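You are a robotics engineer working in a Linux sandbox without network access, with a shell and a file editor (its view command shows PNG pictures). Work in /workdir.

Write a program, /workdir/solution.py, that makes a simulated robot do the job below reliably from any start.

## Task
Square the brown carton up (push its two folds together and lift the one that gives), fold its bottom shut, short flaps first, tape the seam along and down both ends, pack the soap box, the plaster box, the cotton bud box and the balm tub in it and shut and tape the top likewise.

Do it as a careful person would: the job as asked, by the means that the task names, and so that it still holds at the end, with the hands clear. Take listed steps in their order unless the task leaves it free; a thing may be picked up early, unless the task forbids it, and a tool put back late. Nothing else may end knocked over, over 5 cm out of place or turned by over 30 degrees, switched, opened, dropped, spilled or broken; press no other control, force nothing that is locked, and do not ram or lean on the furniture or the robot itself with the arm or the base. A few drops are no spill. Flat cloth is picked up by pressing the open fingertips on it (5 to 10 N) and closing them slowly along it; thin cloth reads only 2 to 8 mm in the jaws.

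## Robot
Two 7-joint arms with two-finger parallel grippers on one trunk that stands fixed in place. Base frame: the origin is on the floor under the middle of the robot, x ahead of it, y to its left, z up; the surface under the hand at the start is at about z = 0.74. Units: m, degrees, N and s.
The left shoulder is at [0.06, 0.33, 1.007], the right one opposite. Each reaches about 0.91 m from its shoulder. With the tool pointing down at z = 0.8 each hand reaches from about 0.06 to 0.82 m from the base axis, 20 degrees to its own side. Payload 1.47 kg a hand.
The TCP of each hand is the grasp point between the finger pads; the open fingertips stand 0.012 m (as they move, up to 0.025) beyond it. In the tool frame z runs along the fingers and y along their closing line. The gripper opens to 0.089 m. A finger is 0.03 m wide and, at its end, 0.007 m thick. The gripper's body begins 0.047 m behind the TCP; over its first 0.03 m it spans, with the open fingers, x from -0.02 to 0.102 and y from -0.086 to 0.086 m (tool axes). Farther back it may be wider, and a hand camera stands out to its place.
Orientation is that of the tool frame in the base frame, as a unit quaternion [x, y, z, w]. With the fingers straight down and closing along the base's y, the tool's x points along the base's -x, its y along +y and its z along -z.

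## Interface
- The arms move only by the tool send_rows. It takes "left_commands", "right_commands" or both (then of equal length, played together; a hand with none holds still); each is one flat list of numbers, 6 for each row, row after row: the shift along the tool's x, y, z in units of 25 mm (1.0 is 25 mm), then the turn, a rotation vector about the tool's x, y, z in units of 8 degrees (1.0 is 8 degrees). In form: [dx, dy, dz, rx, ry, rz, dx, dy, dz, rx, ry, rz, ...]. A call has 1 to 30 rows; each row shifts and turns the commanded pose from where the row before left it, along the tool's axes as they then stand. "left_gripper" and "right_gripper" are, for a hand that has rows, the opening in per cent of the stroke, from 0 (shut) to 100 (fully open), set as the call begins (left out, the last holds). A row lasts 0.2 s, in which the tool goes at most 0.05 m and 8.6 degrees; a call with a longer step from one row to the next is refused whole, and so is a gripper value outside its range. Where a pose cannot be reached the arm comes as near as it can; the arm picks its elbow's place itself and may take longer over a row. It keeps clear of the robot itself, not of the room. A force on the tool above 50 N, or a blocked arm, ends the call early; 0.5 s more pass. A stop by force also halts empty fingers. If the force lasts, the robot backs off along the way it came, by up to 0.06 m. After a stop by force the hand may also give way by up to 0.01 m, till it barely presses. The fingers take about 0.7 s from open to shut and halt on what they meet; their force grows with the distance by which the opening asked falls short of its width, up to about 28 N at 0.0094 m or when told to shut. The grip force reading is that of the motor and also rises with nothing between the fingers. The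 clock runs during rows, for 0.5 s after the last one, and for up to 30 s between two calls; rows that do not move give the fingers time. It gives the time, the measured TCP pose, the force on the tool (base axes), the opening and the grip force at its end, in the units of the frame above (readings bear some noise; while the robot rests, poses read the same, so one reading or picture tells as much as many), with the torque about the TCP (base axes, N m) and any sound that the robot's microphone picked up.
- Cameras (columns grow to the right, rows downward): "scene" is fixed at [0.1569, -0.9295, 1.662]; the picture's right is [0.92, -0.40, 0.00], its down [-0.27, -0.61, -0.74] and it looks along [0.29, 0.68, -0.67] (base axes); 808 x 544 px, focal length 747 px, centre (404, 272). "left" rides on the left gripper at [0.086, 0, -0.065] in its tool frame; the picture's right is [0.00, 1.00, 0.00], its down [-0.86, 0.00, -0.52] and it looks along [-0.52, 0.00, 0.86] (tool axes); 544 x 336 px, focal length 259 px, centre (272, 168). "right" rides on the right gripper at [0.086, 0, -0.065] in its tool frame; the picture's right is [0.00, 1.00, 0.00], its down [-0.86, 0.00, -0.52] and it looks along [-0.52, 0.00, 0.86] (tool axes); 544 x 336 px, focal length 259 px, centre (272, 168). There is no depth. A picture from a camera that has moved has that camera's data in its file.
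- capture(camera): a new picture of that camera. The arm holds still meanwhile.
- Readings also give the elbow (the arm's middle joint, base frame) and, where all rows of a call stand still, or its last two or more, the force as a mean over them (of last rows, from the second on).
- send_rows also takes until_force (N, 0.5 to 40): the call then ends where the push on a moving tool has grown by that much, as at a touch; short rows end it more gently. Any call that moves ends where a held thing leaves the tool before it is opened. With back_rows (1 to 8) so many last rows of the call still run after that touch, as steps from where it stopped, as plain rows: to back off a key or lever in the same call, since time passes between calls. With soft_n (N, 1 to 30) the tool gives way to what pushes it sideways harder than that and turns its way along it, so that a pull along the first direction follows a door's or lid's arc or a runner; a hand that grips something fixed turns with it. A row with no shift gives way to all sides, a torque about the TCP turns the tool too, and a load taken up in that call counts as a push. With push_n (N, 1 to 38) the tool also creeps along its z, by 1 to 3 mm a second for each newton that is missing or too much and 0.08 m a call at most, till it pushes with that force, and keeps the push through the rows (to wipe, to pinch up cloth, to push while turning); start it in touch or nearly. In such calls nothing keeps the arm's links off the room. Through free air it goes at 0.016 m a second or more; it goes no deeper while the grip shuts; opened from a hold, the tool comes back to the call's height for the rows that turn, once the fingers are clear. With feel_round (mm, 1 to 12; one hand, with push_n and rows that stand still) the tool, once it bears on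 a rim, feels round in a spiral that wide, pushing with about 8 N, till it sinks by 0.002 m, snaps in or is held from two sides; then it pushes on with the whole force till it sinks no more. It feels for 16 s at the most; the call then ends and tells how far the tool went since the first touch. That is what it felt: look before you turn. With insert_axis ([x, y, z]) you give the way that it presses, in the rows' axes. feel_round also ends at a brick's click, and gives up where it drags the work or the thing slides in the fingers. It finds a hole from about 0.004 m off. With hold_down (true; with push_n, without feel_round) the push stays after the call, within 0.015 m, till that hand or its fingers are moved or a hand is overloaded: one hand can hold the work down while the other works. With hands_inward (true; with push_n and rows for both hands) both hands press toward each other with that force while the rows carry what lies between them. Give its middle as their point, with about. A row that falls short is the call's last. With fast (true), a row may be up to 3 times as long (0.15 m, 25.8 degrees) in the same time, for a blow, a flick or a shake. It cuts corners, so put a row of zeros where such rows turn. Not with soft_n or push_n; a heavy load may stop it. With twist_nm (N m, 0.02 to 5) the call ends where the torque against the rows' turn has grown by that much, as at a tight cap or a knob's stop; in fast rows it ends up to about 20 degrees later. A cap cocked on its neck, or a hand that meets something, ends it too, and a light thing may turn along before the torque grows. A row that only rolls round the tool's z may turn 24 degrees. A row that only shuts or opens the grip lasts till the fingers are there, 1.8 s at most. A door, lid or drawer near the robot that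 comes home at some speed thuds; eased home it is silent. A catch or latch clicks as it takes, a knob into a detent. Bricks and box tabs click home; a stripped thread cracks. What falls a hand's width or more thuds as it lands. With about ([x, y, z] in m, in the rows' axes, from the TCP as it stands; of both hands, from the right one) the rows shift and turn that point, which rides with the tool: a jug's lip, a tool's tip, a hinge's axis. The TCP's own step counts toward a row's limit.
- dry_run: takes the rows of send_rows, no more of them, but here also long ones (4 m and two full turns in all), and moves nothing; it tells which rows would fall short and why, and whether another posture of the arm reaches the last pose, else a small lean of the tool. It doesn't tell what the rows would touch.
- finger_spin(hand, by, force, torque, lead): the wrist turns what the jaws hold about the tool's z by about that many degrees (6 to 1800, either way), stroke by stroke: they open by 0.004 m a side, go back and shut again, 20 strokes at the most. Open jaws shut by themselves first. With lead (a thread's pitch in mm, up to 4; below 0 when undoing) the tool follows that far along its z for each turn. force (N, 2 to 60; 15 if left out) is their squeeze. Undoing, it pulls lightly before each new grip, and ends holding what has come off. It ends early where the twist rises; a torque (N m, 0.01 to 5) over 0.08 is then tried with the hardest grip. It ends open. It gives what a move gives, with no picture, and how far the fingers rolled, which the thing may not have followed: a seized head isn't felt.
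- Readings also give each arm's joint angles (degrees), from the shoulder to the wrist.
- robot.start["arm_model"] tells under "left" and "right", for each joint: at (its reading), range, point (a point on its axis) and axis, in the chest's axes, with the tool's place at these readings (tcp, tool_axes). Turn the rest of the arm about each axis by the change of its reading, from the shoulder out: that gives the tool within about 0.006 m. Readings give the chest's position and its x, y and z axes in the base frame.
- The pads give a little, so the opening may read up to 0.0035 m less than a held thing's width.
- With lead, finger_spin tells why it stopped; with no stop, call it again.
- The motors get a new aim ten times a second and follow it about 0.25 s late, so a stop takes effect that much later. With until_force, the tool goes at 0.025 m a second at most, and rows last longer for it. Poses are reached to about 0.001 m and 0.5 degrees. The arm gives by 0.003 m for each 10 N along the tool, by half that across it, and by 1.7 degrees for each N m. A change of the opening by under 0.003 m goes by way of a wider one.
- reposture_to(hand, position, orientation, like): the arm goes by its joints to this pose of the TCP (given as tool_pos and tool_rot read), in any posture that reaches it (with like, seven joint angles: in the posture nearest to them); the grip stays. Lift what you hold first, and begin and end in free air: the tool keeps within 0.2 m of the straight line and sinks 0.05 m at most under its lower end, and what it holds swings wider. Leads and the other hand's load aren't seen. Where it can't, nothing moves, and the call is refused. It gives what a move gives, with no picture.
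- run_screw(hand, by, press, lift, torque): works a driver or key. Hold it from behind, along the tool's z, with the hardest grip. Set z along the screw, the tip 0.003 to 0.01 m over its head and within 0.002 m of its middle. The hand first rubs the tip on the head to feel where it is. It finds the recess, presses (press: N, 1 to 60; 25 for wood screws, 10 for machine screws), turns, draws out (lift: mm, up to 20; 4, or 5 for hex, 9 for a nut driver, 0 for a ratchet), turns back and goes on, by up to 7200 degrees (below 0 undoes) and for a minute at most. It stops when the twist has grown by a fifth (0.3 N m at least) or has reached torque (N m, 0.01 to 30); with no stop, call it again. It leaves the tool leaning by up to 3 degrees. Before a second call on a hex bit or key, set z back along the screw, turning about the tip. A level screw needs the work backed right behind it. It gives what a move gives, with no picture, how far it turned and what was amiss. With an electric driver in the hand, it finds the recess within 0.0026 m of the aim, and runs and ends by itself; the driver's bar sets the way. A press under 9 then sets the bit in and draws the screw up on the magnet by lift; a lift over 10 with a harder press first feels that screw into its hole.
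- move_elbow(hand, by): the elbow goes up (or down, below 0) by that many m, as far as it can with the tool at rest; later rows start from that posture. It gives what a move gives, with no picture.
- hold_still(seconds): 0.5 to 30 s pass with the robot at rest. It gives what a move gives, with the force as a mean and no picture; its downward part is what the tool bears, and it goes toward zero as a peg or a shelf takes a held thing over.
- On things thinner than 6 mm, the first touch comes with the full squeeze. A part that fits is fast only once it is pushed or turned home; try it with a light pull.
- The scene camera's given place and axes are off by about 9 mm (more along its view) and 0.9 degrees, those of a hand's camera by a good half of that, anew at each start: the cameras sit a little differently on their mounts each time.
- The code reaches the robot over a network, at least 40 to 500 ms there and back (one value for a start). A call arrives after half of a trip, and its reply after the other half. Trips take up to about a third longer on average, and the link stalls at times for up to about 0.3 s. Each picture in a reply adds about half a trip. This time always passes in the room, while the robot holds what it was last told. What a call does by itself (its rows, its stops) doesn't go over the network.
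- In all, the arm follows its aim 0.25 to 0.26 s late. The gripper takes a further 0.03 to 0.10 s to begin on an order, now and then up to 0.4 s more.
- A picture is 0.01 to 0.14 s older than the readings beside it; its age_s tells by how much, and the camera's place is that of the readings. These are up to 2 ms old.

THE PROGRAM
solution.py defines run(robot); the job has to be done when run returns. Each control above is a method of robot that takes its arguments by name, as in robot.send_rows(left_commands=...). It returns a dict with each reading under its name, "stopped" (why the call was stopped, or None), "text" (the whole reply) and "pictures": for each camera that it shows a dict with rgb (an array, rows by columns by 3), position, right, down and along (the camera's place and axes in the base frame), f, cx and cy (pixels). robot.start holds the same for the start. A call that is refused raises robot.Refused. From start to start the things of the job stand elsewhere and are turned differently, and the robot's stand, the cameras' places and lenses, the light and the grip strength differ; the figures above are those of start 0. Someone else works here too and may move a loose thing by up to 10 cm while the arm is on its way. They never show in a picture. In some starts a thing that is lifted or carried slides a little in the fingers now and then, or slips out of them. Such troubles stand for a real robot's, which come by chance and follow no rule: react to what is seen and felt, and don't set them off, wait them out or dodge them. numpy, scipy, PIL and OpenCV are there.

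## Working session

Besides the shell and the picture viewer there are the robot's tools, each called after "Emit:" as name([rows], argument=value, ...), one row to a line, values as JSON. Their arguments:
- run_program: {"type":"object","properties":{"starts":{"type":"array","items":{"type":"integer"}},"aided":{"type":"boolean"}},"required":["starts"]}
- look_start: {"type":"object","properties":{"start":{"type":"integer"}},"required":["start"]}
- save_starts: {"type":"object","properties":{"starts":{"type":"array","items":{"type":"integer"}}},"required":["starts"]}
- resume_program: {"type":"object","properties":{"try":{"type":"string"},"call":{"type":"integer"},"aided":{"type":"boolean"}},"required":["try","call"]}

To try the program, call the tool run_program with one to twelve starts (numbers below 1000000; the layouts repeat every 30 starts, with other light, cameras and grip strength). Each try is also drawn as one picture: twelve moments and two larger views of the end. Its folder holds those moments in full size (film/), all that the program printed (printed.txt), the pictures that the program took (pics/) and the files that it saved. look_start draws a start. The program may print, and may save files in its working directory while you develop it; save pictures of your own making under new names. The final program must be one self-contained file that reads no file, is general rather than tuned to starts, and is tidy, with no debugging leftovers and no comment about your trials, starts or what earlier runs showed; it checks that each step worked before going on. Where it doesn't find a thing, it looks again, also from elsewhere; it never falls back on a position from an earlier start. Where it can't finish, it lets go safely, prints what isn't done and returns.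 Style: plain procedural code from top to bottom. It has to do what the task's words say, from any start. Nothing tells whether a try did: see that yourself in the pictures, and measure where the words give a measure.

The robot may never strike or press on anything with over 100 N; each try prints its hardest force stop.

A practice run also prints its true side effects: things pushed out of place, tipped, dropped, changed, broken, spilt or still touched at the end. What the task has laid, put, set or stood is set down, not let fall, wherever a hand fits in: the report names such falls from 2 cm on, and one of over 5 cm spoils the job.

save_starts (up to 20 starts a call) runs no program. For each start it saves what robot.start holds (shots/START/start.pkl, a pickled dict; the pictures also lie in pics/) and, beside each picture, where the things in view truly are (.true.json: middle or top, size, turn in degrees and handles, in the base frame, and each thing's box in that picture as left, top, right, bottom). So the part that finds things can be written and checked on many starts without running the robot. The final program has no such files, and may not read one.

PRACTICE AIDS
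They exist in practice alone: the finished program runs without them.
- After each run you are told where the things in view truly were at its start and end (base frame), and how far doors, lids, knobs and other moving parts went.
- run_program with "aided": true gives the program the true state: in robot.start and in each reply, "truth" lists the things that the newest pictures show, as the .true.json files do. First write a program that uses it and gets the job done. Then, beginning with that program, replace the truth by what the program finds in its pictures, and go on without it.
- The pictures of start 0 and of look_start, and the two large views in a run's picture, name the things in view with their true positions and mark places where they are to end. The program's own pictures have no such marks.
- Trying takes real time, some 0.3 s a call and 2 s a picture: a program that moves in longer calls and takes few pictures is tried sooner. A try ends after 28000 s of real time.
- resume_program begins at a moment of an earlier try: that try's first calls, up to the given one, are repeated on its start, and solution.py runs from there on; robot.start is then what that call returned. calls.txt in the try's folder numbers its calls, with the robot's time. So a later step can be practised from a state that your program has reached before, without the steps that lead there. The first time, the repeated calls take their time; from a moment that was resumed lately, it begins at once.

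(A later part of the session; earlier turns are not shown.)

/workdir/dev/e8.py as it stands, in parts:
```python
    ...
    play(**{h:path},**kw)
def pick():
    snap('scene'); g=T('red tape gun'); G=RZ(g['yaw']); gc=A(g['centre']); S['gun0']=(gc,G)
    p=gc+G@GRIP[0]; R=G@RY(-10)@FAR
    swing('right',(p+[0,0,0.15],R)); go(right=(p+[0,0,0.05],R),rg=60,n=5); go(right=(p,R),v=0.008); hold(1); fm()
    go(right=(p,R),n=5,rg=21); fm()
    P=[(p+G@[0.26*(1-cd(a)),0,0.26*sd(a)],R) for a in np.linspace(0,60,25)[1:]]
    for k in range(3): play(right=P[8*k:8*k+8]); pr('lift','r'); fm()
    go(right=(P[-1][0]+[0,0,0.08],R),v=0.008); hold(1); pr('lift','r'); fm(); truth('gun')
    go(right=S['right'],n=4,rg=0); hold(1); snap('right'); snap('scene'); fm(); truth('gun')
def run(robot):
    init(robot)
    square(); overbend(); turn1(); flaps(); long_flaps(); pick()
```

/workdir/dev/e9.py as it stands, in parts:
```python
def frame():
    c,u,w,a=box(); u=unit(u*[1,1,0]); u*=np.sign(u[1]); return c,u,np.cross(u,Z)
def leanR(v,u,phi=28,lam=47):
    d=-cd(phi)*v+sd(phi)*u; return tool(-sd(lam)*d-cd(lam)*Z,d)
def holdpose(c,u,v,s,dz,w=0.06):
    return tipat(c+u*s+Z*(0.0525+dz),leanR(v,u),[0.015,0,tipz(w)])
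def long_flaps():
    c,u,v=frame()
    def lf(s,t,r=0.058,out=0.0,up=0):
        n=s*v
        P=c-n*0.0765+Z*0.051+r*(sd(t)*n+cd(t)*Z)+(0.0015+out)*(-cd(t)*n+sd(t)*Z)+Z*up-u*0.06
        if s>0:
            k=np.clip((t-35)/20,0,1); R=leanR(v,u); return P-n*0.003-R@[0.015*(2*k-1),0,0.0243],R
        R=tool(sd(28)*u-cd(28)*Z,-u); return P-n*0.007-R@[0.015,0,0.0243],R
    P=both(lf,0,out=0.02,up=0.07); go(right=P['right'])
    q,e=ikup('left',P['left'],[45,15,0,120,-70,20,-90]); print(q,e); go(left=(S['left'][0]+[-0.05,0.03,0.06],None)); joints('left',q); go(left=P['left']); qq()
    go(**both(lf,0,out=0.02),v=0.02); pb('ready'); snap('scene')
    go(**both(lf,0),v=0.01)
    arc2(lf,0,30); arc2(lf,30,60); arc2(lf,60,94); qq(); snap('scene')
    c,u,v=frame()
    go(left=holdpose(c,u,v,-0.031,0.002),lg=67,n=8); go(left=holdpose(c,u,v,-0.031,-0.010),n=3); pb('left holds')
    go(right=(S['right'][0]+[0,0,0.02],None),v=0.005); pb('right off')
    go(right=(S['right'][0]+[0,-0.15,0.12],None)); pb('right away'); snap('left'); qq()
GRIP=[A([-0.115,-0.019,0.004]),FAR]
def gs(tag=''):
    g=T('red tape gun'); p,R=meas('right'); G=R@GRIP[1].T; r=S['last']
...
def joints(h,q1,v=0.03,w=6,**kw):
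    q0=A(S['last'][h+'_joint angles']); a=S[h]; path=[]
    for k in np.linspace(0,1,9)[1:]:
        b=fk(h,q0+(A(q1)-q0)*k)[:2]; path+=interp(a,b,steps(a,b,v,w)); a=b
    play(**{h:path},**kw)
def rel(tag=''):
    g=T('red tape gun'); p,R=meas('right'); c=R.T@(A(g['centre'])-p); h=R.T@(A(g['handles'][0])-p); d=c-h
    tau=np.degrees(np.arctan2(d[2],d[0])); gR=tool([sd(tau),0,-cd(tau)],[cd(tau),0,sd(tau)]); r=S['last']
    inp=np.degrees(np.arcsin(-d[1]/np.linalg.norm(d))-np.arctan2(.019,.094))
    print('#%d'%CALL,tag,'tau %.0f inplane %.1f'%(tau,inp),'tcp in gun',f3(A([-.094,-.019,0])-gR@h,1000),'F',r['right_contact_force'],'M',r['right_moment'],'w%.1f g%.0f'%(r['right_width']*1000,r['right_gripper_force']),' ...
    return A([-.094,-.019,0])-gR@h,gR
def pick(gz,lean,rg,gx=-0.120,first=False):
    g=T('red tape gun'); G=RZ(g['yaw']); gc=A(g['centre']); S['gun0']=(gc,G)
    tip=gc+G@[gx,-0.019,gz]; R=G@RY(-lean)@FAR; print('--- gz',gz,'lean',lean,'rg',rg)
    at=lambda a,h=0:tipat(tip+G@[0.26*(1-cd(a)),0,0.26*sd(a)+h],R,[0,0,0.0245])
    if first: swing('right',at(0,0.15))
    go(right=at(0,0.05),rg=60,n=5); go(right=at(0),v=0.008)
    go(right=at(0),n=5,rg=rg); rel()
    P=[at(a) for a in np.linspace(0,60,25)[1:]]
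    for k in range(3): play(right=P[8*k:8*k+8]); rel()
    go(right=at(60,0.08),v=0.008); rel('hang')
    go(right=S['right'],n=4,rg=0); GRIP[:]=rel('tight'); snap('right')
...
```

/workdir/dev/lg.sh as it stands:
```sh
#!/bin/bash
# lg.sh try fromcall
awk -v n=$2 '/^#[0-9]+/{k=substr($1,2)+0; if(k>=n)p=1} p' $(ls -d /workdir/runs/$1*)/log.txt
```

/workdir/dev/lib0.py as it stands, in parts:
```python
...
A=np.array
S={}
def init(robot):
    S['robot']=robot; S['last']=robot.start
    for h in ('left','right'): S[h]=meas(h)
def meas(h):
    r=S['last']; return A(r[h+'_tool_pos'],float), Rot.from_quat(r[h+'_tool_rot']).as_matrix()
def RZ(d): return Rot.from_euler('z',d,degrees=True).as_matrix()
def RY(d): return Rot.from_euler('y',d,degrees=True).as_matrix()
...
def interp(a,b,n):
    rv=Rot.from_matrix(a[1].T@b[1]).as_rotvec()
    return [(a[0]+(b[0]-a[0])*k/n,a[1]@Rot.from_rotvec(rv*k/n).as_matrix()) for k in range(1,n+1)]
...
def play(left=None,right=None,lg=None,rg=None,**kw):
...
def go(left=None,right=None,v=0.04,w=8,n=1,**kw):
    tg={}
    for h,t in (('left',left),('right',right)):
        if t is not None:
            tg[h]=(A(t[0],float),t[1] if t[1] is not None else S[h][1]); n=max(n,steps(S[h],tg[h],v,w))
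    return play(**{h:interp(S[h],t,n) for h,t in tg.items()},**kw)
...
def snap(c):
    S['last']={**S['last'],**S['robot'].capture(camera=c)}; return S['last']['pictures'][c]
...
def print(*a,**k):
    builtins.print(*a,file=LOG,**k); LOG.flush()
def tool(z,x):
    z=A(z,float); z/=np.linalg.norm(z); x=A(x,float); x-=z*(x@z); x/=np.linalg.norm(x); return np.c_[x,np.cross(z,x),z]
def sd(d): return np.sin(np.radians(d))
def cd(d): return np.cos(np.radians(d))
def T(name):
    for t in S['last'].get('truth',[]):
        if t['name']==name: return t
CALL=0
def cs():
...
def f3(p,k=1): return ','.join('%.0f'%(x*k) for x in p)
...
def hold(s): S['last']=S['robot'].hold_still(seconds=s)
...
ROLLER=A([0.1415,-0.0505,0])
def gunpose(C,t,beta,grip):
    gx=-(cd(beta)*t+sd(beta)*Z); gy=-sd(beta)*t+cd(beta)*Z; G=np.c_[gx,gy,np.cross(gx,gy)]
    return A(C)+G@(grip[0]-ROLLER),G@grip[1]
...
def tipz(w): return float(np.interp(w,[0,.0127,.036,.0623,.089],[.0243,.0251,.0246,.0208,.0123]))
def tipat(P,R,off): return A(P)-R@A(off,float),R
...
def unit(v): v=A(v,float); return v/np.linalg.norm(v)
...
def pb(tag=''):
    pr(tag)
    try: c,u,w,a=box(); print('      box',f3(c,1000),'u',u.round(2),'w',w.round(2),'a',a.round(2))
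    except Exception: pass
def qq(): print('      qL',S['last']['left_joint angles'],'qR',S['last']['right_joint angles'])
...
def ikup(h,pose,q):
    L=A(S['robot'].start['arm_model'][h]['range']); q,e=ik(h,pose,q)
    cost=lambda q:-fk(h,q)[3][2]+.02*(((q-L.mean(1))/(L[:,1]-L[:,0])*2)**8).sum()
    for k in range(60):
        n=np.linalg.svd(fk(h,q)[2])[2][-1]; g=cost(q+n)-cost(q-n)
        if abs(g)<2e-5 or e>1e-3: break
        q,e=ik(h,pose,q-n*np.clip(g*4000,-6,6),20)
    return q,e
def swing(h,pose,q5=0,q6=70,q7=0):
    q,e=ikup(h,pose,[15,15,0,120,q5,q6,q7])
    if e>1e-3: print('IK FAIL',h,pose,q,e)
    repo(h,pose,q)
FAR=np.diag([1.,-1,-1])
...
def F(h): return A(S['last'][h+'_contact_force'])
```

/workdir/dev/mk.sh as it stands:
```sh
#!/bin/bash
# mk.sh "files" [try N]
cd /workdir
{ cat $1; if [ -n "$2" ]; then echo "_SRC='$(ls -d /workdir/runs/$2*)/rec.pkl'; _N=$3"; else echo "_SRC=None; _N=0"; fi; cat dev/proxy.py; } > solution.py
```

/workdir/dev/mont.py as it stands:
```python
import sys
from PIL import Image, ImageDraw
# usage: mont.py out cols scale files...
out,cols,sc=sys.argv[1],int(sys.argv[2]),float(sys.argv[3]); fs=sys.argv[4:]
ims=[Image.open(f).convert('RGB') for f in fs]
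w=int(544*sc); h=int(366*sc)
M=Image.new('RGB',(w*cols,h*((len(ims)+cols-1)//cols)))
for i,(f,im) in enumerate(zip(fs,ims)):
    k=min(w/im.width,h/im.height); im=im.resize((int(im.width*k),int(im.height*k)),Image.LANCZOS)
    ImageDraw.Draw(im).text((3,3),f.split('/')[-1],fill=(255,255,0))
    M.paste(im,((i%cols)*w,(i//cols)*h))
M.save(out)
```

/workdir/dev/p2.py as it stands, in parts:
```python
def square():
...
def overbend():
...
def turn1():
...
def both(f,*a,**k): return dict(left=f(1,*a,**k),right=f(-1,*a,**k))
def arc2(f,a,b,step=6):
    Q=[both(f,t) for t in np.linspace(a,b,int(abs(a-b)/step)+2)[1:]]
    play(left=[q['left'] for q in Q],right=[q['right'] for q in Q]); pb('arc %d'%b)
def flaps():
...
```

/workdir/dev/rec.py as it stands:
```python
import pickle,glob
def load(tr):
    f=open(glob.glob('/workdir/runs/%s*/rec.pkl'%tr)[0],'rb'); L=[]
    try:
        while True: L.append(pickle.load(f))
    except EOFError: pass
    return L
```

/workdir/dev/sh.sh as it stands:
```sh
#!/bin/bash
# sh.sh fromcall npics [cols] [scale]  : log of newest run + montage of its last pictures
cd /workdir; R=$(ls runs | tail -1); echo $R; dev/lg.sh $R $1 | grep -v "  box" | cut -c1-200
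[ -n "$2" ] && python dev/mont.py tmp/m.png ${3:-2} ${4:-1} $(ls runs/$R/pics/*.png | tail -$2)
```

Emit:
resume_program(try="039_start5", call=74, aided=true)

```text
start 5: the program ran to its end; ended at 301 s after 49 calls; force stops 1, the hardest at 50 N; side effects: carton back bottom is still touched; carton front bottom is still touched; picture: runs/040_start5/film.png
truly, at the start (base frame, m): brown carton middle [0.571, -0.005, 0.742], turned -90.0 degrees; soap box middle [0.524, 0.305, 0.761], turned -90.0 degrees; brown carton inside top [0.526, -0.005, 0.818], turned -90.0 degrees; plaster box middle [0.524, 0.215, 0.759], turned -90.0 degrees; cotton bud box middle [0.646, 0.305, 0.763], turned -90.0 degrees; balm tub middle [0.646, 0.215, 0.762], turned -90.0 degrees; brown carton back bottom flap middle [0.482, -0.155, 0.751], turned to 0.0 degrees (shut 90.0, open 0.0); brown carton right bottom flap middle [0.486, -0.19, 0.744], turned to -0.0 degrees (shut 90.0, open 0.0); brown carton front bottom flap middle [0.482, -0.005, 0.742], turned to 0.0 degrees (shut 90.0, open 0.0); brown carton left bottom flap middle [0.486, 0.03, 0.748], turned to 0.0 degrees (shut 90.0, open 0.0); brown carton back wall middle [0.571, -0.155, 0.751], turned to 178.0 degrees (shut 90.0, open 0.0); brown carton right wall middle [0.571, -0.19, 0.744], turned to 2.0 degrees (shut 90.0, open 0.0); goods board middle [0.586, 0.26, 0.744], turned -90.0 degrees; brown carton left wall middle [0.571, 0.03, 0.748], turned to 2.0 degrees (shut 90.0, open 0.0); brown carton back top flap middle [0.66, -0.155, 0.751], turned to 0.0 degrees (shut 90.0, open 0.0); brown carton right top flap middle [0.656, -0.19, 0.744], turned to -0.0 degrees (shut 90.0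, open 0.0)
truly, at the end (base frame, m): brown carton middle [0.442, -0.112, 0.866], turned -87.0 degrees; soap box middle [0.524, 0.305, 0.761], turned -90.0 degrees; brown carton inside top [0.519, -0.108, 0.911], turned -87.0 degrees; plaster box middle [0.524, 0.215, 0.759], turned -90.0 degrees; cotton bud box middle [0.646, 0.305, 0.763], turned -90.0 degrees; balm tub middle [0.646, 0.215, 0.762], turned -90.0 degrees; brown carton right bottom flap middle [0.524, -0.185, 0.913], turned to 89.6 degrees (shut 90.0, open 0.0); brown carton front bottom flap middle [0.48, -0.11, 0.92], turned to 85.9 degrees (shut 90.0, open 0.0); brown carton back bottom flap middle [0.558, -0.112, 0.919], turned to 86.6 degrees (shut 90.0, open 0.0); brown carton left bottom flap middle [0.514, -0.038, 0.913], turned to 89.6 degrees (shut 90.0, open 0.0); brown carton right wall middle [0.524, -0.223, 0.866], turned to 87.4 degrees (shut 90.0, open 0.0); brown carton back wall middle [0.596, -0.111, 0.866], turned to 92.6 degrees (shut 90.0, open 0.0); brown carton left wall middle [0.513, 0.001, 0.866], turned to 87.4 degrees (shut 90.0, open 0.0); red tape gun middle [0.653, -0.43, 0.769], turned 8.0 degrees; brown carton right top flap middle [0.524, -0.223, 0.781], turned to 0.0 degrees (shut 90.0, open 0.0); brown carton front top flap middle [0.442, -0.112, 0.778], turned to 0.1 degrees (shut 90.0, open 0.0)
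truly, parts that move: brown carton back bottom flap turns from 90 (shut) to 0 (open) degrees: 0 at the start, 0 to 90.3 on the way, 86.6 at the end; brown carton right bottom flap turns from 90 (shut) to 0 (open) degrees: -0 at the start, -0 to 140.9 on the way, 89.6 at the end; brown carton front bottom flap turns from 90 (shut) to 0 (open) degrees: 0 at the start, 0 to 90.3 on the way, 85.9 at the end; brown carton left bottom flap turns from 90 (shut) to 0 (open) degrees: 0 at the start, 0 to 143.7 on the way, 89.6 at the end; brown carton back wall turns from 90 (shut) to 0 (open) degrees: 178 at the start, 87.5 to 178 on the way, 92.6 at the end; brown carton right wall turns from 90 (shut) to 0 (open) degrees: 2 at the start, 2 to 92.5 on the way, 87.4 at the end; brown carton left wall turns from 90 (shut) to 0 (open) degrees: 2 at the start, 2 to 92.5 on the way, 87.4 at the end; brown carton back top flap turns from 90 (shut) to 0 (open) degrees: 0 at the start, 0 to 5.5 on the way, 3.7 at the end
```

```bash
cd /workdir; cat runs/040*/printed.txt; sed -n '/^--- gz/,$p' runs/040*/log.txt | cut -c1-200; python dev/mont.py tmp/m.png 3 0.8 $(ls runs/040*/pics/*right.png | tail -3)
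```

```text
--- gz -0.006 lean 0 rg 21
#78  tau 0 inplane -1.0 tcp in gun -119,-19,18 F [-0.1, 1.4, 0.8] M [-0.02, -0.13, 0.08] w22.1 g14 G 642,-425,769 8.0 0 
#79  tau 20 inplane -1.1 tcp in gun -127,-19,17 F [0.0, -1.2, -2.6] M [-0.16, 0.01, -0.02] w22.1 g13 G 651,-425,817 8.0 20 
#80  tau 41 inplane -1.5 tcp in gun -134,-19,14 F [1.1, 0.6, -2.0] M [-0.16, 0.19, 0.02] w22.1 g13 G 676,-421,857 7.0 41 
#81  tau 64 inplane -1.4 tcp in gun -139,-18,8 F [0.3, -0.3, -3.2] M [-0.15, 0.09, 0.02] w22.1 g16 G 705,-417,884 6.0 63 
#82 hang tau 65 inplane -1.3 tcp in gun -140,-19,7 F [0.4, 0.4, -5.0] M [-0.14, 0.19, -0.02] w22.1 g16 G 702,-418,961 7.0 66 
#83 tight tau 66 inplane -1.4 tcp in gun -141,-19,8 F [0.2, 0.1, -5.0] M [-0.12, 0.24, -0.03] w22.1 g27 G 703,-417,963 7.0 66 
#85 tilt tau 66 inplane -1.5 tcp in gun -140,-19,7 F [0.2, 0.4, -4.8] M [-0.14, 0.25, -0.03] w22.1 g27 G 753,-411,909 7.0 65 
#86 nose tau 66 inplane -0.9 tcp in gun -140,-18,8 F [0.4, -0.4, -4.7] M [-0.15, 0.25, 0.0] w22.1 g28 G 752,-410,889 7.0 65 
#87 lay tau 49 inplane -1.8 tcp in gun -137,-19,12 F [-1.1, -0.2, 1.2] M [-0.3, -0.3, -0.1] w22.1 g15 G 704,-419,866 7.0 47 
#88 lay tau 22 inplane -0.9 tcp in gun -131,-19,18 F [-1.2, -0.3, 0.8] M [-0.17, -0.29, -0.01] w22.1 g15 G 662,-423,818 7.0 21 
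#89 lay tau 0 inplane -1.0 tcp in gun -124,-19,20 F [0.4, 0.3, -1.7] M [-0.04, -0.06, -0.04] w22.1 g13 G 643,-426,769 8.0 0 
#91 free tau -0 inplane -1.1 tcp in gun -125,-16,77 F [0.4, -1.3, -0.3] M [-0.03, 0.0, 0.01] w53.8 g0 G 643,-426,769 8.0 0 
--- gz -0.014 lean -12 rg 21
#94  tau -12 inplane -0.9 tcp in gun -115,-20,9 F [0.2, 1.1, -0.5] M [0.05, 0.03, -0.01] w21.9 g14 G 643,-427,769 8.0 0 
#95  tau 8 inplane -1.0 tcp in gun -123,-19,10 F [0.0, 0.5, -2.9] M [-0.12, 0.14, 0.04] w21.9 g14 G 655,-427,817 8.0 20 
#96  tau 27 inplane -1.2 tcp in gun -129,-19,9 F [0.5, -0.5, -2.0] M [-0.16, 0.13, 0.01] w21.9 g14 G 682,-423,856 8.0 40 
#97  tau 50 inplane -1.1 tcp in gun -137,-19,3 F [-1.1, -0.5, -2.1] M [-0.1, 0.19, 0.04] w21.9 g14 G 718,-419,882 7.0 61 
#98 hang tau 67 inplane -1.5 tcp in gun -139,-19,-3 F [-0.2, -0.1, -4.4] M [-0.11, 0.16, 0.0] w21.9 g14 G 687,-422,898 6.0 78 
#99 tight tau 67 inplane -1.9 tcp in gun -140,-19,-3 F [0.7, 0.3, -4.0] M [-0.09, 0.14, 0.0] w21.9 g28 G 686,-423,897 5.0 78 
#101 tilt tau 60 inplane -1.2 tcp in gun -139,-19,-1 F [-2.5, 0.1, 5.2] M [-0.45, -0.41, -0.1] w21.9 g28 G 769,-416,878 5.0 57 
#102 nose tau 51 inplane -1.2 tcp in gun -137,-19,2 F [-0.9, -1.3, 3.5] M [-0.39, -0.37, -0.13] w21.9 g28 G 783,-412,867 6.0 48 
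#103 lay tau 33 inplane -1.1 tcp in gun -134,-19,7 F [-0.8, -0.9, -0.8] M [-0.15, -0.17, 0.03] w21.9 g16 G 722,-417,839 8.0 31 
#104 lay tau 10 inplane -0.6 tcp in gun -128,-19,12 F [-0.2, 0.1, 0.1] M [-0.07, -0.28, 0.08] w21.9 g16 G 668,-425,791 8.0 9 
#105 lay tau -6 inplane -1.2 tcp in gun -123,-19,6 F [-0.1, 0.1, 2.7] M [-0.08, 0.08, 0.04] w21.9 g15 G 651,-428,773 8.0 6 stopped in row 8 (right hand): the force on the to
#107 free tau 1 inplane -0.6 tcp in gun -122,-19,56 F [0.0, 0.1, 0.9] M [-0.03, 0.01, -0.02] w53.7 g0 G 649,-428,769 8.0 0 
--- gz -0.006 lean 0 rg 19
#110  tau 1 inplane -0.6 tcp in gun -120,-18,17 F [0.3, -0.8, 0.5] M [-0.05, 0.34, 0.02] w22.1 g22 G 649,-428,769 8.0 0 
#111  tau 21 inplane -0.9 tcp in gun -128,-19,16 F [-0.3, -0.9, -3.3] M [-0.19, 0.21, 0.01] w22.1 g18 G 659,-428,817 8.0 20 
#112  tau 41 inplane -1.6 tcp in gun -135,-19,14 F [-0.3, 0.5, -3.2] M [-0.15, 0.29, 0.0] w22.1 g19 G 681,-426,856 7.0 40 
#113  tau 63 inplane -1.3 tcp in gun -141,-19,7 F [-0.5, -0.1, -4.0] M [-0.12, 0.28, -0.03] w22.1 g17 G 715,-420,886 6.0 63 
#114 hang tau 64 inplane -1.2 tcp in gun -142,-18,7 F [0.4, 0.0, -4.3] M [-0.11, 0.25, 0.0] w22.1 g18 G 711,-421,963 6.0 64 
#115 tight tau 65 inplane -1.5 tcp in gun -141,-19,6 F [0.2, -0.6, -3.5] M [-0.11, 0.25, 0.02] w22.1 g28 G 710,-421,963 6.0 64 
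#117 tilt tau 64 inplane -1.2 tcp in gun -141,-19,7 F [-1.2, 0.7, -5.1] M [-0.12, 0.26, 0.0] w22.1 g27 G 761,-414,909 6.0 64 
#118 nose tau 65 inplane -1.8 tcp in gun -141,-19,7 F [0.3, -0.5, -4.4] M [-0.08, 0.27, -0.03] w22.1 g28 G 762,-414,891 6.0 64 
#119 lay tau 48 inplane -1.0 tcp in gun -138,-18,10 F [-0.1, -1.3, 0.7] M [-0.28, -0.35, -0.04] w22.1 g15 G 710,-424,865 6.0 46 
#120 lay tau 22 inplane -1.2 tcp in gun -133,-19,16 F [-0.7, -0.2, -1.9] M [-0.3, -0.37, -0.08] w22.1 g14 G 670,-428,817 7.0 21 
#121 lay tau 1 inplane -1.4 tcp in gun -125,-19,19 F [0.1, 0.0, -0.8] M [-0.02, -0.17, -0.09] w22.1 g14 G 653,-430,770 8.0 1 
#123 free tau 0 inplane -1.3 tcp in gun -129,-16,77 F [0.0, 0.2, -0.6] M [-0.02, -0.01, -0.01] w53.7 g0 G 653,-430,769 8.0 0 
```

View /workdir/tmp/m.png

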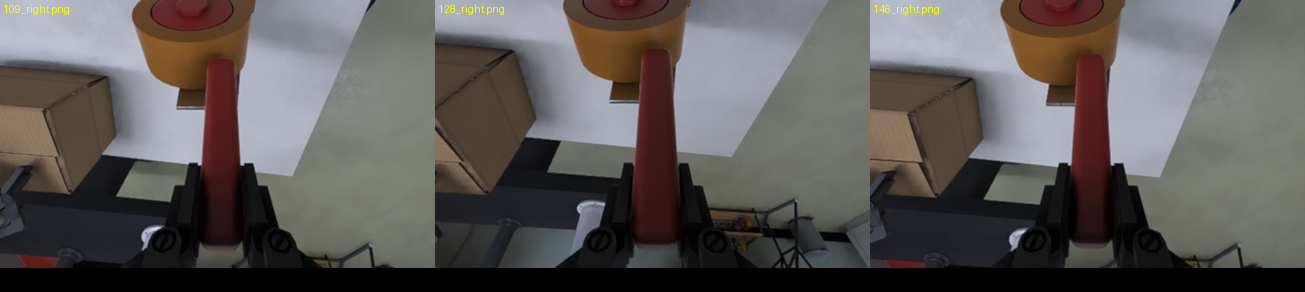

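```bash
cd /workdir
python - <<'E'
s=open('dev/e9.py').read()
head=s[:s.index('def leanR')]
mid=s[s.index('GRIP=['):s.index('def pick(')]
new='''def leanR(v,u,phi=28,lam=47):
    d=-cd(phi)*v+sd(phi)*u; return tool(-sd(lam)*d-cd(lam)*Z,-d)
def holdpose(c,u,v,s,dz,w=0.06):
    return tipat(c+u*s+Z*(0.0525+dz),leanR(v,u),[-0.015,0,tipz(w)])
def presspose(P,m,R):
    return tipat(P+m*(0.015*abs(R[:,0]@m)+0.007*abs(R[:,1]@m)),R,[0,0,0.0243])
def long_flaps():
    c,u,v=frame()
    def lf(s,t,out=0.0,up=0):
        n=s*v; m=-cd(t)*n+sd(t)*Z
        r=np.interp(t,[40,90],[0.052,0.066]) if s>0 else np.interp(t,[40,90],[0.058,0.060])
        P=c-n*0.0765+Z*0.051+r*(sd(t)*n+cd(t)*Z)+(0.0015+out)*m+Z*up-u*(0.06 if s>0 else 0.055)
        return presspose(P,m,leanR(v,u) if s>0 else tool(sd(28)*u-cd(28)*Z,-u))
    P=both(lf,0,out=0.02,up=0.07); go(right=P['right'])
    q,e=ikup('left',P['left'],[45,15,0,120,-70,20,90]); print(q,e); go(left=(S['left'][0]+[-0.05,0.03,0.06],None)); joints('left',q); go(left=P['left']); qq()
    go(**both(lf,0,out=0.02),v=0.02); pb('ready')
    go(**both(lf,0),v=0.01)
    arc2(lf,0,30); arc2(lf,30,60); arc2(lf,60,94); qq(); snap('left')
    c,u,v=frame()
    go(left=holdpose(c,u,v,-0.031,0.002),lg=67,n=8); go(left=holdpose(c,u,v,-0.031,-0.010),n=3); pb('left holds')
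    go(right=(S['right'][0]+[0,0,0.02],None),v=0.005); pb('right off')
    go(right=(S['right'][0]+[0,-0.15,0.12],None)); pb('right away'); snap('left'); qq()
'''
tail='''def pick():
    snap('scene'); g=T('red tape gun'); G=RZ(g['yaw']); gc=A(g['centre']); S['gun0']=(gc,G)
    nose=A([0.152,-0.019,-0.029]); piv=A([-0.095,-0.019,-0.006])
    at=lambda a,h=0:tipat(gc+G@(nose+RY(a)@(piv-nose))+Z*h,G@RY(-a*0.42)@FAR,[0,0,0.0245])
    swing('right',at(0,0.15))
    go(right=at(0,0.05),rg=60,n=5); go(right=at(0),v=0.008)
    go(right=at(0),n=5,rg=21); rel()
    play(right=[at(a) for a in np.linspace(0,65,28)[1:]]); rel()
    go(right=S['right'],n=4,rg=0); go(right=at(65,0.06),v=0.01); rel('tight')
    p=S['right'][0]; go(right=([0.58,-0.36,1.22],RY(-3)@FAR),v=0.02,w=4); hold(1); GRIP[:]=rel('hang'); snap('right')
    S['W']=(F('right'),A(S['last']['right_moment']),S['right'][1])
COM=A([0.035,0,0])
def load():
    p,R=meas('right'); G=R@GRIP[1].T; w=A([0,0,-4.2]); C=G@(ROLLER-GRIP[0])
    f=F('right')-w; M=A(S['last']['right_moment'])-np.cross(G@(COM-GRIP[0]),w); e=unit(C)
    return e*(f@e)+np.cross(M,C)/(C@C),p+C
def tape():
    c,u,v=frame(); t=-u; top=c+Z*0.0525; off=np.zeros(3); E=0.113; r=0.012
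    def cmd(s,h,phi,b,f):
        n=-cd(phi)*t+sd(phi)*Z; C=top+t*s+Z*h+n*r+off; e=cd(b)*t+sd(b)*Z
        comp=0.0007*e*(e@n)+0.0026*(n-e*(e@n))
        return gunpose(C-f*comp,t,b,GRIP),n,comp@n
    def step(s,h,phi,b,f,gain=0.7,**kw):
        P,n,cn=cmd(s,h,phi,b,f); go(right=P,v=0.005,w=2.5,**kw); ff,C=load()
        off[:]+=gain*cn*(ff@n-f)*n*(f>0)
        print('#%d s%.0f h%.0f phi%.0f b%.0f'%(CALL,s*1000,h*1000,phi,b),'f t%.1f z%.1f v%.1f'%(ff@t,ff[2],ff@v),'roller',f3(A([t,Z,v])@(C-top),1000),'off',f3([off@t,off[2]],1000),'FL',f3(F('left')),cs()[:26],(S['last']['stopped'] or '')[:60])
    go(right=gunpose(top+v*0.07+Z*0.06-t*0.02,t,70,GRIP),v=0.03); go(right=gunpose(top+v*0.05+Z*0.05-t*0.15,t,86,GRIP),v=0.03); qq()
    go(right=gunpose(top-t*0.15-Z*0.065,t,86,GRIP),v=0.02); hold(1); print(load()); snap('right'); snap('left'); rel(); qq()
    step(-E,-0.065,0,86,-1.5); step(-E,-0.065,0,86,3); step(-E,-0.065,0,86,3)
    for h in (-0.045,-0.025,-0.008): step(-E,h,0,86,3)
    for phi in (0,25,50,70,90): step(-E,0,phi,86,3+phi/45,0.4)
    for s in (-0.1,-0.08,-0.06): step(s,0,90,np.interp(s,[-0.113,0.09],[86,38]),5)
    snap('left'); snap('right'); rel()
    go(left=holdpose(c,u,v,-0.031,0.02),v=0.004); pb('left off'); p,R=S['left']
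    go(left=(p-R[:,2]*0.02-v*0.10,R),v=0.02)
    for s in (-0.04,-0.02,0,0.02,0.04,0.06,0.08,0.10): step(s,0,90,np.interp(s,[-0.113,0.09],[86,38]),4)
    rel(); qq()
    p,R=holdpose(c,u,v,0.06,0.02); go(left=(p-R[:,2]*0.02-v*0.10,R),v=0.02); go(left=(p,R),v=0.02); snap('left'); go(left=holdpose(c,u,v,0.06,-0.010),v=0.005); pb('left holds')
    for phi in (90,110,130,150,165,180): step(E,0,phi,38,3.5,0.4)
    for h in (-0.015,-0.03,-0.05,-0.065): step(E,h,180,38,3.5)
    snap('scene'); snap('right'); rel(); qq()
    for b in (42,46,50,54,58): step(E,-0.065,180,b,3.5,0)
    rel(); snap('right')
    go(right=gunpose(top+t*0.15-Z*0.065,t,58,GRIP),v=0.005); snap('right'); snap('scene')
    go(right=gunpose(top+t*0.22+Z*0.02,t,70,GRIP),v=0.01); snap('right'); snap('scene')
def run(robot):
    init(robot)
    square(); overbend(); turn1(); flaps(); long_flaps(); pick(); tape()
'''
open('dev/e10.py','w').write(head+new+mid+tail)
E
sed -n '52,60p' runs/039*/calls.txt; dev/lg.sh 039 50 | head -8 | cut -c1-100;  dev/mk.sh "dev/lib0.py dev/p2.py dev/e10.py" 039 56
```

```text
52 152.3 s hold_still
53 155.9 s send_rows
54 158.6 s hold_still
55 160.4 s send_rows
56 160.6 s capture
57 162.9 s send_rows
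58 164.4 s send_rows
59 171.2 s send_rows
60 176.8 s send_rows
#50 arc 135 t=120 L[502,-47,905] e[-0,-2,2] F[0,-1,3] R[500,-171,903] e[0,2,1] F[0,3,2] C[0.425,-0.1
      box 502,-109,866 u [0.02 1.   0.  ] w [ 1.   -0.03  0.  ] a [ 0.  0. -1.]
#51 arc 142 t=122 L[502,-40,897] e[-0,1,-1] F[-1,-2,0] R[500,-176,899] e[-1,1,1] F[0,3,0] C[0.425,-0
      box 502,-109,866 u [0.02 1.   0.  ] w [ 1.   -0.03  0.  ] a [ 0.  0. -1.]
#52 held t=152 L[502,-40,897] e[-0,0,-1] F[1,-2,1] R[500,-177,898] e[-1,0,0] F[-0,3,0] C[0.425,-0.10
      box 502,-110,866 u [0.02 1.   0.  ] w [ 1.   -0.03  0.  ] a [ 0.  0. -1.]
#53 arc 60 t=156 L[502,-23,962] e[-0,1,1] F[1,-0,-0] R[499,-194,962] e[-1,0,0] F[-1,-0,-1] C[0.425,-
      box 501,-109,866 u [0.01 1.   0.  ] w [ 1.   -0.03  0.  ] a [ 0.  0. -1.]
```

Emit:
resume_program(try="039_start5", call=56, aided=true)

```text
start 5: the program ran to its end; ended at 306 s after 87 calls; force stops 0; side effects: carton back bottom is still touched; carton front bottom is still touched; picture: runs/041_start5/film.png
truly, at the start (base frame, m): brown carton middle [0.571, -0.005, 0.742], turned -90.0 degrees; soap box middle [0.524, 0.305, 0.761], turned -90.0 degrees; brown carton inside top [0.526, -0.005, 0.818], turned -90.0 degrees; plaster box middle [0.524, 0.215, 0.759], turned -90.0 degrees; cotton bud box middle [0.646, 0.305, 0.763], turned -90.0 degrees; balm tub middle [0.646, 0.215, 0.762], turned -90.0 degrees; brown carton back bottom flap middle [0.482, -0.155, 0.751], turned to 0.0 degrees (shut 90.0, open 0.0); brown carton right bottom flap middle [0.486, -0.19, 0.744], turned to -0.0 degrees (shut 90.0, open 0.0); brown carton front bottom flap middle [0.482, -0.005, 0.742], turned to 0.0 degrees (shut 90.0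, open 0.0); brown carton left bottom flap middle [0.486, 0.03, 0.748], turned to 0.0 degrees (shut 90.0, open 0.0); brown carton back wall middle [0.571, -0.155, 0.751], turned to 178.0 degrees (shut 90.0, open 0.0); brown carton right wall middle [0.571, -0.19, 0.744], turned to 2.0 degrees (shut 90.0, open 0.0); goods board middle [0.586, 0.26, 0.744], turned -90.0 degrees; brown carton left wall middle [0.571, 0.03, 0.748], turned to 2.0 degrees (shut 90.0, open 0.0); brown carton back top flap middle [0.66, -0.155, 0.751], turned to 0.0 degrees (shut 90.0, open 0.0); brown carton right top flap middle [0.656, -0.19, 0.744], turned to -0.0 degrees (shut 90.0, open 0.0)
truly, at the end (base frame, m): brown carton middle [0.418, -0.052, 0.866], turned -70.0 degrees; soap box middle [0.524, 0.305, 0.761], turned -90.0 degrees; brown carton inside top [0.49, -0.026, 0.911], turned -70.0 degrees; cotton bud box middle [0.646, 0.305, 0.763], turned -90.0 degrees; balm tub middle [0.646, 0.215, 0.762], turned -90.0 degrees; brown carton back bottom flap middle [0.526, -0.013, 0.917], turned to 90.3 degrees (shut 90.0, open 0.0); brown carton right bottom flap middle [0.515, -0.096, 0.913], turned to 90.0 degrees (shut 90.0, open 0.0); brown carton front bottom flap middle [0.454, -0.039, 0.917], turned to 90.3 degrees (shut 90.0, open 0.0); brown carton back wall middle [0.562, 0.0, 0.866], turned to 90.3 degrees (shut 90.0, open 0.0); brown carton right wall middle [0.528, -0.131, 0.866], turned to 89.7 degrees (shut 90.0, open 0.0); brown carton right top flap middle [0.528, -0.132, 0.781], turned to -0.3 degrees (shut 90.0, open 0.0); brown carton front top flap middle [0.417, -0.052, 0.778], turned to -0.4 degrees (shut 90.0, open 0.0); red tape gun middle [0.634, 0.064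, 0.767], turned -26.0 degrees; goods board middle [0.586, 0.26, 0.744], turned -90.0 degrees; leaflet middle [0.927, -0.066, 0.873], turned -91.0 degrees
truly, parts that move: brown carton back bottom flap turns from 90 (shut) to 0 (open) degrees: 0 at the start, 0 to 90.3 on the way, 90.3 at the end; brown carton right bottom flap turns from 90 (shut) to 0 (open) degrees: -0 at the start, -0 to 140.9 on the way, 90 at the end; brown carton front bottom flap turns from 90 (shut) to 0 (open) degrees: 0 at the start, 0 to 90.3 on the way, 90.3 at the end; brown carton left bottom flap turns from 90 (shut) to 0 (open) degrees: 0 at the start, 0 to 143.7 on the way, 90 at the end; brown carton back wall turns from 90 (shut) to 0 (open) degrees: 178 at the start, 87.5 to 178 on the way, 90.3 at the end; brown carton right wall turns from 90 (shut) to 0 (open) degrees: 2 at the start, 2 to 92.5 on the way, 89.7 at the end; brown carton left wall turns from 90 (shut) to 0 (open) degrees: 2 at the start, 2 to 92.5 on the way, 87.7 at the end; brown carton back top flap turns from 90 (shut) to 0 (open) degrees: 0 at the start, -1.7 to 7.1 on the way, 1.4 at the end
```

```bash
cd /workdir; cat runs/041*/printed.txt; dev/sh.sh 57 12 4 0.6
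```

```text
041_start5
#61 ready t=172 L[375,-159,986] e[1,-0,1] F[-0,1,1] R[605,-177,996] e[-0,1,-0] F[-0,1,-1] C[0.425,-0.109,0.866] y-90 t90 ft:1 lb:87 rb:85 W89.1 
#63 arc 30 t=176 L[424,-162,982] e[-4,-2,-0] F[-6,1,-1] R[559,-178,995] e[2,-1,1] F[7,0,0] C[0.419,-0.111,0.868] y-90 t89 bb:25 fb:31 ft:1 lb:87 rb:85 W89.0 
#64 arc 60 t=178 L[449,-163,972] e[-5,-3,2] F[-8,0,4] R[534,-178,981] e[3,-2,3] F[6,-1,2] C[0.427,-0.109,0.866] y-92 t90 bb:54 bt:4 fb:52 ft:-1 lb:88 rb:87 W90.2 
#65 arc 94 t=180 L[474,-161,946] e[-1,-0,4] F[-3,-0,6] R[519,-177,948] e[3,-1,4] F[1,-0,4] C[0.432,-0.109,0.866] y-92 t90 bb:90 bt:7 fb:90 ft:-1 lb:90 rb:90 W90.0 
      qL [33.6, 17.1, 17.3, 113.5, -79.5, 19.0, 90.0] qR [10.7, 1.0, -3.1, 123.0, 33.9, 56.4, 79.2]
#68 left holds t=184 L[501,-141,943] e[-2,-1,9] F[-6,1,12] R[519,-176,947] e[3,0,3] F[5,-0,4] C[0.43,-0.104,0.866] y-92 t90 bb:90 bt:5 fb:90 lb:90 rb:90 W88.3 
#69 right off t=187 L[503,-141,943] e[0,-1,9] F[-5,-1,12] R[516,-176,963] e[-1,-1,-0] F[1,1,-0] C[0.431,-0.104,0.866] y-92 t90 bb:90 bt:5 fb:90 lb:90 rb:90 W87.6 
#70 right away t=188 L[503,-141,943] e[0,-1,10] F[-1,-1,11] R[517,-324,1086] e[1,2,2] F[-1,1,-2] C[0.432,-0.104,0.866] y-92 t90 bb:90 bt:5 fb:90 ft:-1 lb:90 rb:90 W87.7 
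      qL [30.1, 18.1, 14.9, 113.1, -82.5, 12.0, 87.6] qR [0.5, -2.1, -13.5, 102.9, 26.9, 86.0, 74.5]
#76  tau 0 inplane -1.0 tcp in gun -96,-19,19 F [0.4, 1.0, -0.4] M [-0.02, -0.15, 0.08] w22.0 g14 G 642,-424,769 8.0 0 
#77  tau 86 inplane -2.1 tcp in gun -118,-20,1 F [0.3, 0.2, -3.2] M [-0.15, 0.29, -0.04] w22.0 g16 G 758,-410,892 7.0 59 
#79 tight tau 86 inplane -1.6 tcp in gun -119,-19,2 F [-0.1, -0.3, -4.6] M [-0.09, 0.28, -0.01] w22.0 g27 G 758,-409,952 7.0 59 
#81 hang tau 86 inplane -1.7 tcp in gun -118,-19,2 F [-1.1, 0.1, -4.6] M [-0.1, 0.07, -0.03] w22.0 g28 G 591,-345,1103 -4.0 83 
      qL [30.1, 18.2, 14.9, 113.0, -82.6, 12.1, 87.6] qR [10.0, 36.6, 4.7, 21.2, 18.3, 119.4, 25.6]
(array([-0.0584,  6.2585,  4.4351]), array([ 0.5296, -0.0288,  0.8722]))
#88  tau 86 inplane 11.2 tcp in gun -111,-22,1 F [-0.1, 7.6, 0.6] M [1.57, 0.07, -0.18] w34.0 g26 G 531,-21,1042 87.0 90 
      qL [30.2, 18.2, 14.9, 112.9, -82.7, 12.0, 87.8] qR [13.0, 4.6, 3.9, 89.2, 21.8, 82.6, 17.2]
#89 s-113 h-65 phi0 b86 f t-7.6 z2.4 v0.1 roller -65,-53,14 off 0,0 FL -1,-4,9 C[0.431,-0.106,0.866] y-92 
#90 s-113 h-65 phi0 b86 f t-7.3 z2.3 v0.0 roller -53,-58,14 off -8,0 FL -1,-4,10 C[0.431,-0.107,0.866] y-92 
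#91 s-113 h-65 phi0 b86 f t-4.4 z5.7 v-0.8 roller -53,-57,14 off -10,0 FL -1,-4,10 C[0.431,-0.107,0.866] y-92 
#92 s-113 h-45 phi0 b86 f t-6.9 z-1.1 v0.2 roller -54,-39,15 off -17,0 FL -1,-5,11 C[0.431,-0.107,0.866] y-92 
#93 s-113 h-25 phi0 b86 f t-4.3 z5.1 v0.1 roller -52,-13,16 off -20,0 FL -0,-4,11 C[0.431,-0.107,0.866] y-92 
#94 s-113 h-8 phi0 b86 f t-2.3 z4.8 v0.2 roller -44,-1,17 off -19,0 FL -1,-5,11 C[0.431,-0.107,0.866] y-92 
#95 s-113 h0 phi0 b86 f t-4.3 z-0.3 v0.4 roller -44,3,17 off -20,0 FL -2,-5,11 C[0.431,-0.107,0.866] y-92 
#96 s-113 h0 phi25 b86 f t-5.1 z-2.1 v0.3 roller -44,7,16 off -20,0 FL -1,-6,10 C[0.431,-0.107,0.866] y-92 
#97 s-113 h0 phi50 b86 f t-5.3 z-0.9 v0.4 roller -43,10,15 off -20,-1 FL -1,-7,11 C[0.431,-0.107,0.866] y-92 
#98 s-113 h0 phi70 b86 f t-5.8 z-1.4 v0.7 roller -41,10,15 off -19,-2 FL -1,-7,12 C[0.431,-0.107,0.866] y-92 
#99 s-113 h0 phi90 b86 f t-5.7 z-0.9 v0.6 roller -41,10,15 off -19,-4 FL -1,-8,10 C[0.431,-0.107,0.866] y-92 
#100 s-100 h0 phi90 b83 f t-7.9 z0.6 v0.4 roller -35,7,14 off -19,-6 FL -1,-9,11 C[0.43,-0.107,0.866] y-92  
#101 s-80 h0 phi90 b78 f t-7.9 z1.1 v0.2 roller -15,1,13 off -19,-8 FL -0,-11,11 C[0.43,-0.107,0.866] y-92  
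#102 s-60 h0 phi90 b73 f t-7.9 z1.4 v-0.0 roller -1,-0,12 off -19,-10 FL 1,-22,12 C[0.425,-0.107,0.866] y-92 
#104  tau 85 inplane 21.1 tcp in gun -119,-28,2 F [0.4, 19.4, 3.2] M [1.56, 0.18, -0.52] w39.6 g27 G 525,-122,1097 86.0 92 
#105 left off t=247 L[495,-143,950] e[-9,-6,-14] F[-1,-17,-12] ROT4.3 R[521,-233,1156] e[8,-156,-20] F[1,17,13] ROT19.1 C[0.424,-0.106,0.866] y-92 t90 G[0.527,-0.12,1.109] y86 t92 bb:83 bt:1 fb:86 lb:
   (#106 : thud
stopped in row 5 (left hand): the held thing left the )
   (stop: stopped in row 5 (left hand): the held thing left the tool; the commanded pose is now the measured one )
#108 s-40 h0 phi90 b69 f t0.3 z3.9 v0.2 roller 40,-13,14 off -19,-10 FL -0,0,2 C[0.333,-0.115,0.855] y-73 
#109 s-20 h0 phi90 b64 f t-0.1 z3.3 v-0.0 roller 60,-22,13 off -19,-11 FL 0,0,2 C[0.333,-0.115,0.855] y-73 
#110 s0 h0 phi90 b59 f t0.4 z3.6 v0.1 roller 80,-27,12 off -19,-11 FL -0,-1,2 C[0.333,-0.115,0.855] y-73 
#111 s20 h0 phi90 b55 f t-0.2 z2.7 v-0.0 roller 100,-34,12 off -19,-12 FL 1,-0,1 C[0.333,-0.116,0.855] y-72 
#112 s40 h0 phi90 b50 f t0.2 z3.2 v0.1 roller 117,-41,10 off -19,-13 FL 0,0,2 C[0.333,-0.116,0.855] y-72 
#113 s60 h0 phi90 b45 f t0.7 z3.3 v0.1 roller 137,-50,11 off -19,-14 FL 1,1,2 C[0.332,-0.116,0.855] y-72 
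#114 s80 h0 phi90 b40 f t0.5 z2.9 v-0.0 roller 155,-58,11 off -19,-16 FL -1,0,0 C[0.332,-0.116,0.855] y-72 
#115 s100 h0 phi90 b38 f t-0.1 z2.6 v0.0 roller 174,-64,10 off -19,-17 FL 0,0,2 C[0.332,-0.116,0.855] y-72 
#115  tau -36 inplane -18.1 tcp in gun 246,-50,580 F [0.0, 0.8, -0.3] M [-0.01, 0.0, 0.0] w0.0 g22 G 634,64,767 -26.0 176 
      qL [33.0, -0.1, 20.8, 129.9, -72.3, 17.3, 87.3] qR [-32.4, 37.5, -18.6, 81.0, 52.6, 120.4, -48.8]
#119 left holds t=276 L[512,-48,943] e[3,-1,9] F[-2,2,14] R[498,-514,979] e[2,-135,-113] F[-0,-1,-0] ROT16.5 C[0.418,-0.052,0.866] y-70 t90 G[0.634,0.064,0.767] y-26 t176 bb:90 bt:1 fb:90 lb:90 rb:90 
#120 s113 h0 phi90 b38 f t0.8 z3.2 v-0.1 roller 185,-69,9 off -19,-18 FL -1,3,14 C[0.418,-0.052,0.866] y-70 
#121 s113 h0 phi110 b38 f t0.9 z3.2 v0.0 roller 187,-69,9 off -19,-18 FL -1,2,14 C[0.418,-0.052,0.866] y-70 
#122 s113 h0 phi130 b38 f t1.3 z3.4 v0.0 roller 189,-69,9 off -19,-18 FL -2,3,15 C[0.418,-0.052,0.866] y-70 
#123 s113 h0 phi150 b38 f t0.9 z3.2 v0.0 roller 190,-70,8 off -19,-18 FL -1,1,14 C[0.418,-0.052,0.866] y-70 
#124 s113 h0 phi165 b38 f t0.7 z3.2 v-0.1 roller 189,-71,8 off -20,-18 FL -2,1,14 C[0.418,-0.052,0.866] y-70 
#125 s113 h0 phi180 b38 f t0.5 z3.0 v-0.0 roller 187,-71,9 off -22,-18 FL -1,2,15 C[0.418,-0.052,0.866] y-70 
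#126 s113 h-15 phi180 b38 f t0.2 z2.8 v0.0 roller 181,-85,8 off -25,-18 FL -1,2,14 C[0.418,-0.052,0.866] y-70 
#127 s113 h-30 phi180 b38 f t1.7 z3.6 v-0.0 roller 173,-99,8 off -27,-18 FL -2,3,14 C[0.418,-0.052,0.866] y-70 
#128 s113 h-50 phi180 b38 f t0.4 z2.7 v0.1 roller 167,-118,9 off -30,-18 FL -1,2,15 C[0.418,-0.052,0.866] y-70 
#129 s113 h-65 phi180 b38 f t0.9 z3.2 v-0.1 roller 159,-130,8 off -33,-18 FL -1,2,14 C[0.418,-0.052,0.866] y-70 
#131  tau -36 inplane -18.1 tcp in gun 225,-106,548 F [-0.1, -0.4, -0.1] M [0.01, 0.04, 0.0] w0.0 g22 G 634,64,767 -26.0 176 
      qL [24.2, 9.4, 9.7, 123.1, -95.1, 3.2, 95.7] qR [-30.8, 40.3, -17.6, 87.1, 51.5, 113.4, -54.5]
#132 s113 h-65 phi180 b42 f t0.6 z3.1 v-0.0 roller 156,-129,9 off -33,-18 FL -2,2,15 C[0.418,-0.052,0.866] y-70 
#133 s113 h-65 phi180 b46 f t0.7 z3.5 v-0.0 roller 157,-131,7 off -33,-18 FL 0,2,14 C[0.418,-0.052,0.866] y-70 
#134 s113 h-65 phi180 b50 f t0.8 z3.5 v0.0 roller 155,-129,9 off -33,-18 FL -1,2,14 C[0.418,-0.052,0.866] y-70 
#135 s113 h-65 phi180 b54 f t1.7 z4.5 v0.2 roller 157,-131,9 off -33,-18 FL -1,1,14 C[0.418,-0.052,0.866] y-70 
#136 s113 h-65 phi180 b58 f t1.1 z4.4 v0.1 roller 155,-130,7 off -33,-18 FL -2,2,14 C[0.418,-0.052,0.866] y-70 
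#136  tau -32 inplane -28.3 tcp in gun 158,-225,509 F [-0.4, -0.6, 0.6] M [0.01, 0.0, -0.01] w0.0 g21 G 634,64,767 -26.0 176 
```

View /workdir/tmp/m.png

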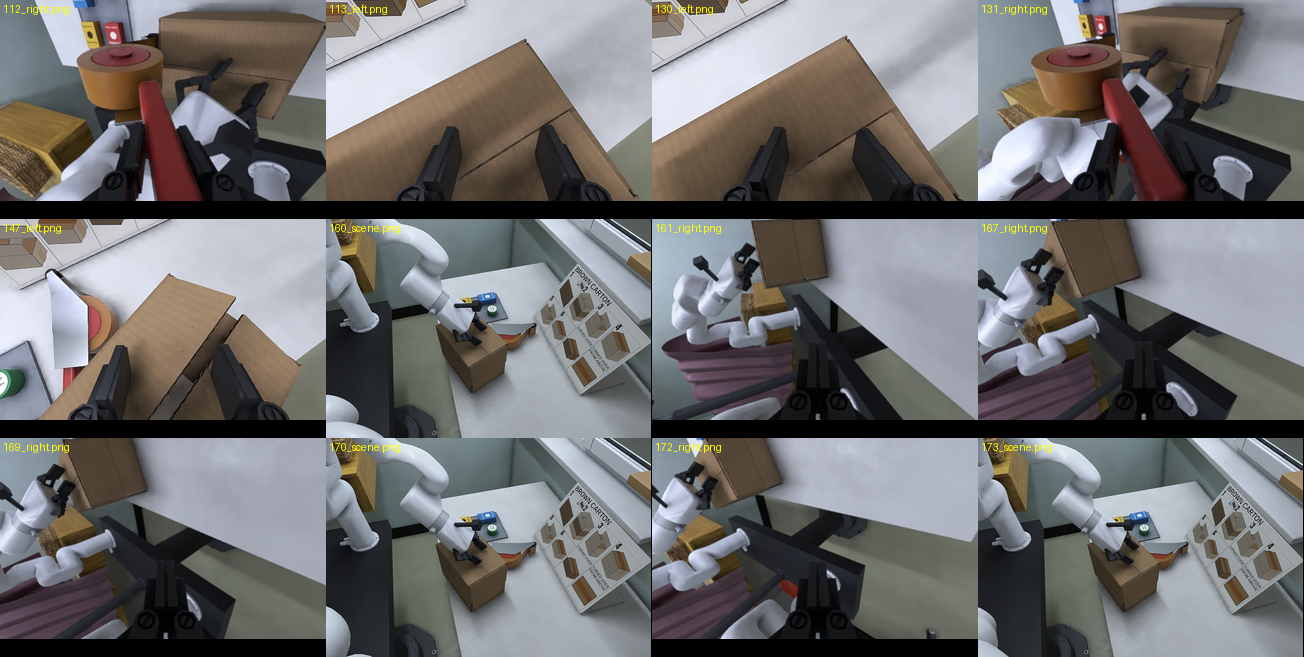

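```bash
cd /workdir; python - <<'E'
import sys; sys.path.insert(0,'dev')
from rec import *
L=load('041')
for i in (82,83,84):
    r=L[i][2]; print(i,len(L[i][1].get('right_commands',[]))//6,r['stopped'],r['right_tool_pos'],r['right_joint angles'],[l for l in r['text'].split('\n') if not l.startswith(('left_','right_','chest','time'))])
print(L[84][2].keys())
E
```

```text
Traceback (most recent call last):
  File "<stdin>", line 5, in <module>
KeyError: 'right_tool_pos'
```

```bash
cd /workdir; python - <<'E'
import sys; sys.path.insert(0,'dev')
from rec import *
L=load('041')
for i in (83,84,85):
    r=L[i][2]; print(i,len(L[i][1].get('right_commands',[]))//6,r['stopped'],r['right_tool_pos'],r['right_joint angles'],[l for l in r['text'].split('\n') if not l.startswith(('left_','right_','chest','time'))])
print(L[84][2].keys())
E
```

```text
83 7 None [0.576, -0.1522, 1.233] [6.7, 29.4, 5.0, 34.1, 19.4, 114.1, 21.6] ["right joints allow a turn about the tool's z of: [150.0, -200.0]"]
84 7 None [0.5738, -0.1326, 1.2317] [10.0, 36.6, 4.7, 21.2, 18.3, 119.4, 25.6] ['right hand out of reach, approached as far as the arm can: row 1 (row 1: the arm is stretched; short by 0.01 m and 1.0 degrees)', "right joints allow a turn about the tool's z of: [150.0, -210.0]"]
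85 7 None [0.5279, -0.0977, 1.125] [13.0, 4.6, 3.9, 89.2, 21.9, 82.7, 17.2] ["right joints allow a turn about the tool's z of: [150.0, -190.0]"]
dict_keys(['stopped', 'text', 'time_s', 'left_tool_pos', 'left_tool_rot', 'left_contact_force', 'left_moment', 'left_width', 'left_gripper_force', 'left_joint angles', 'left_elbow', 'right_tool_pos', 'right_tool_rot', 'right_contact_force', 'right_moment', 'right_width', 'right_gripper_force', 'right_joint angles', 'right_elbow', 'right hand out of reach, approached as far as the arm can', "right joints allow a turn about the tool's z of", 'chest position', 'chest axes', 'truth', 'pictures'])
```

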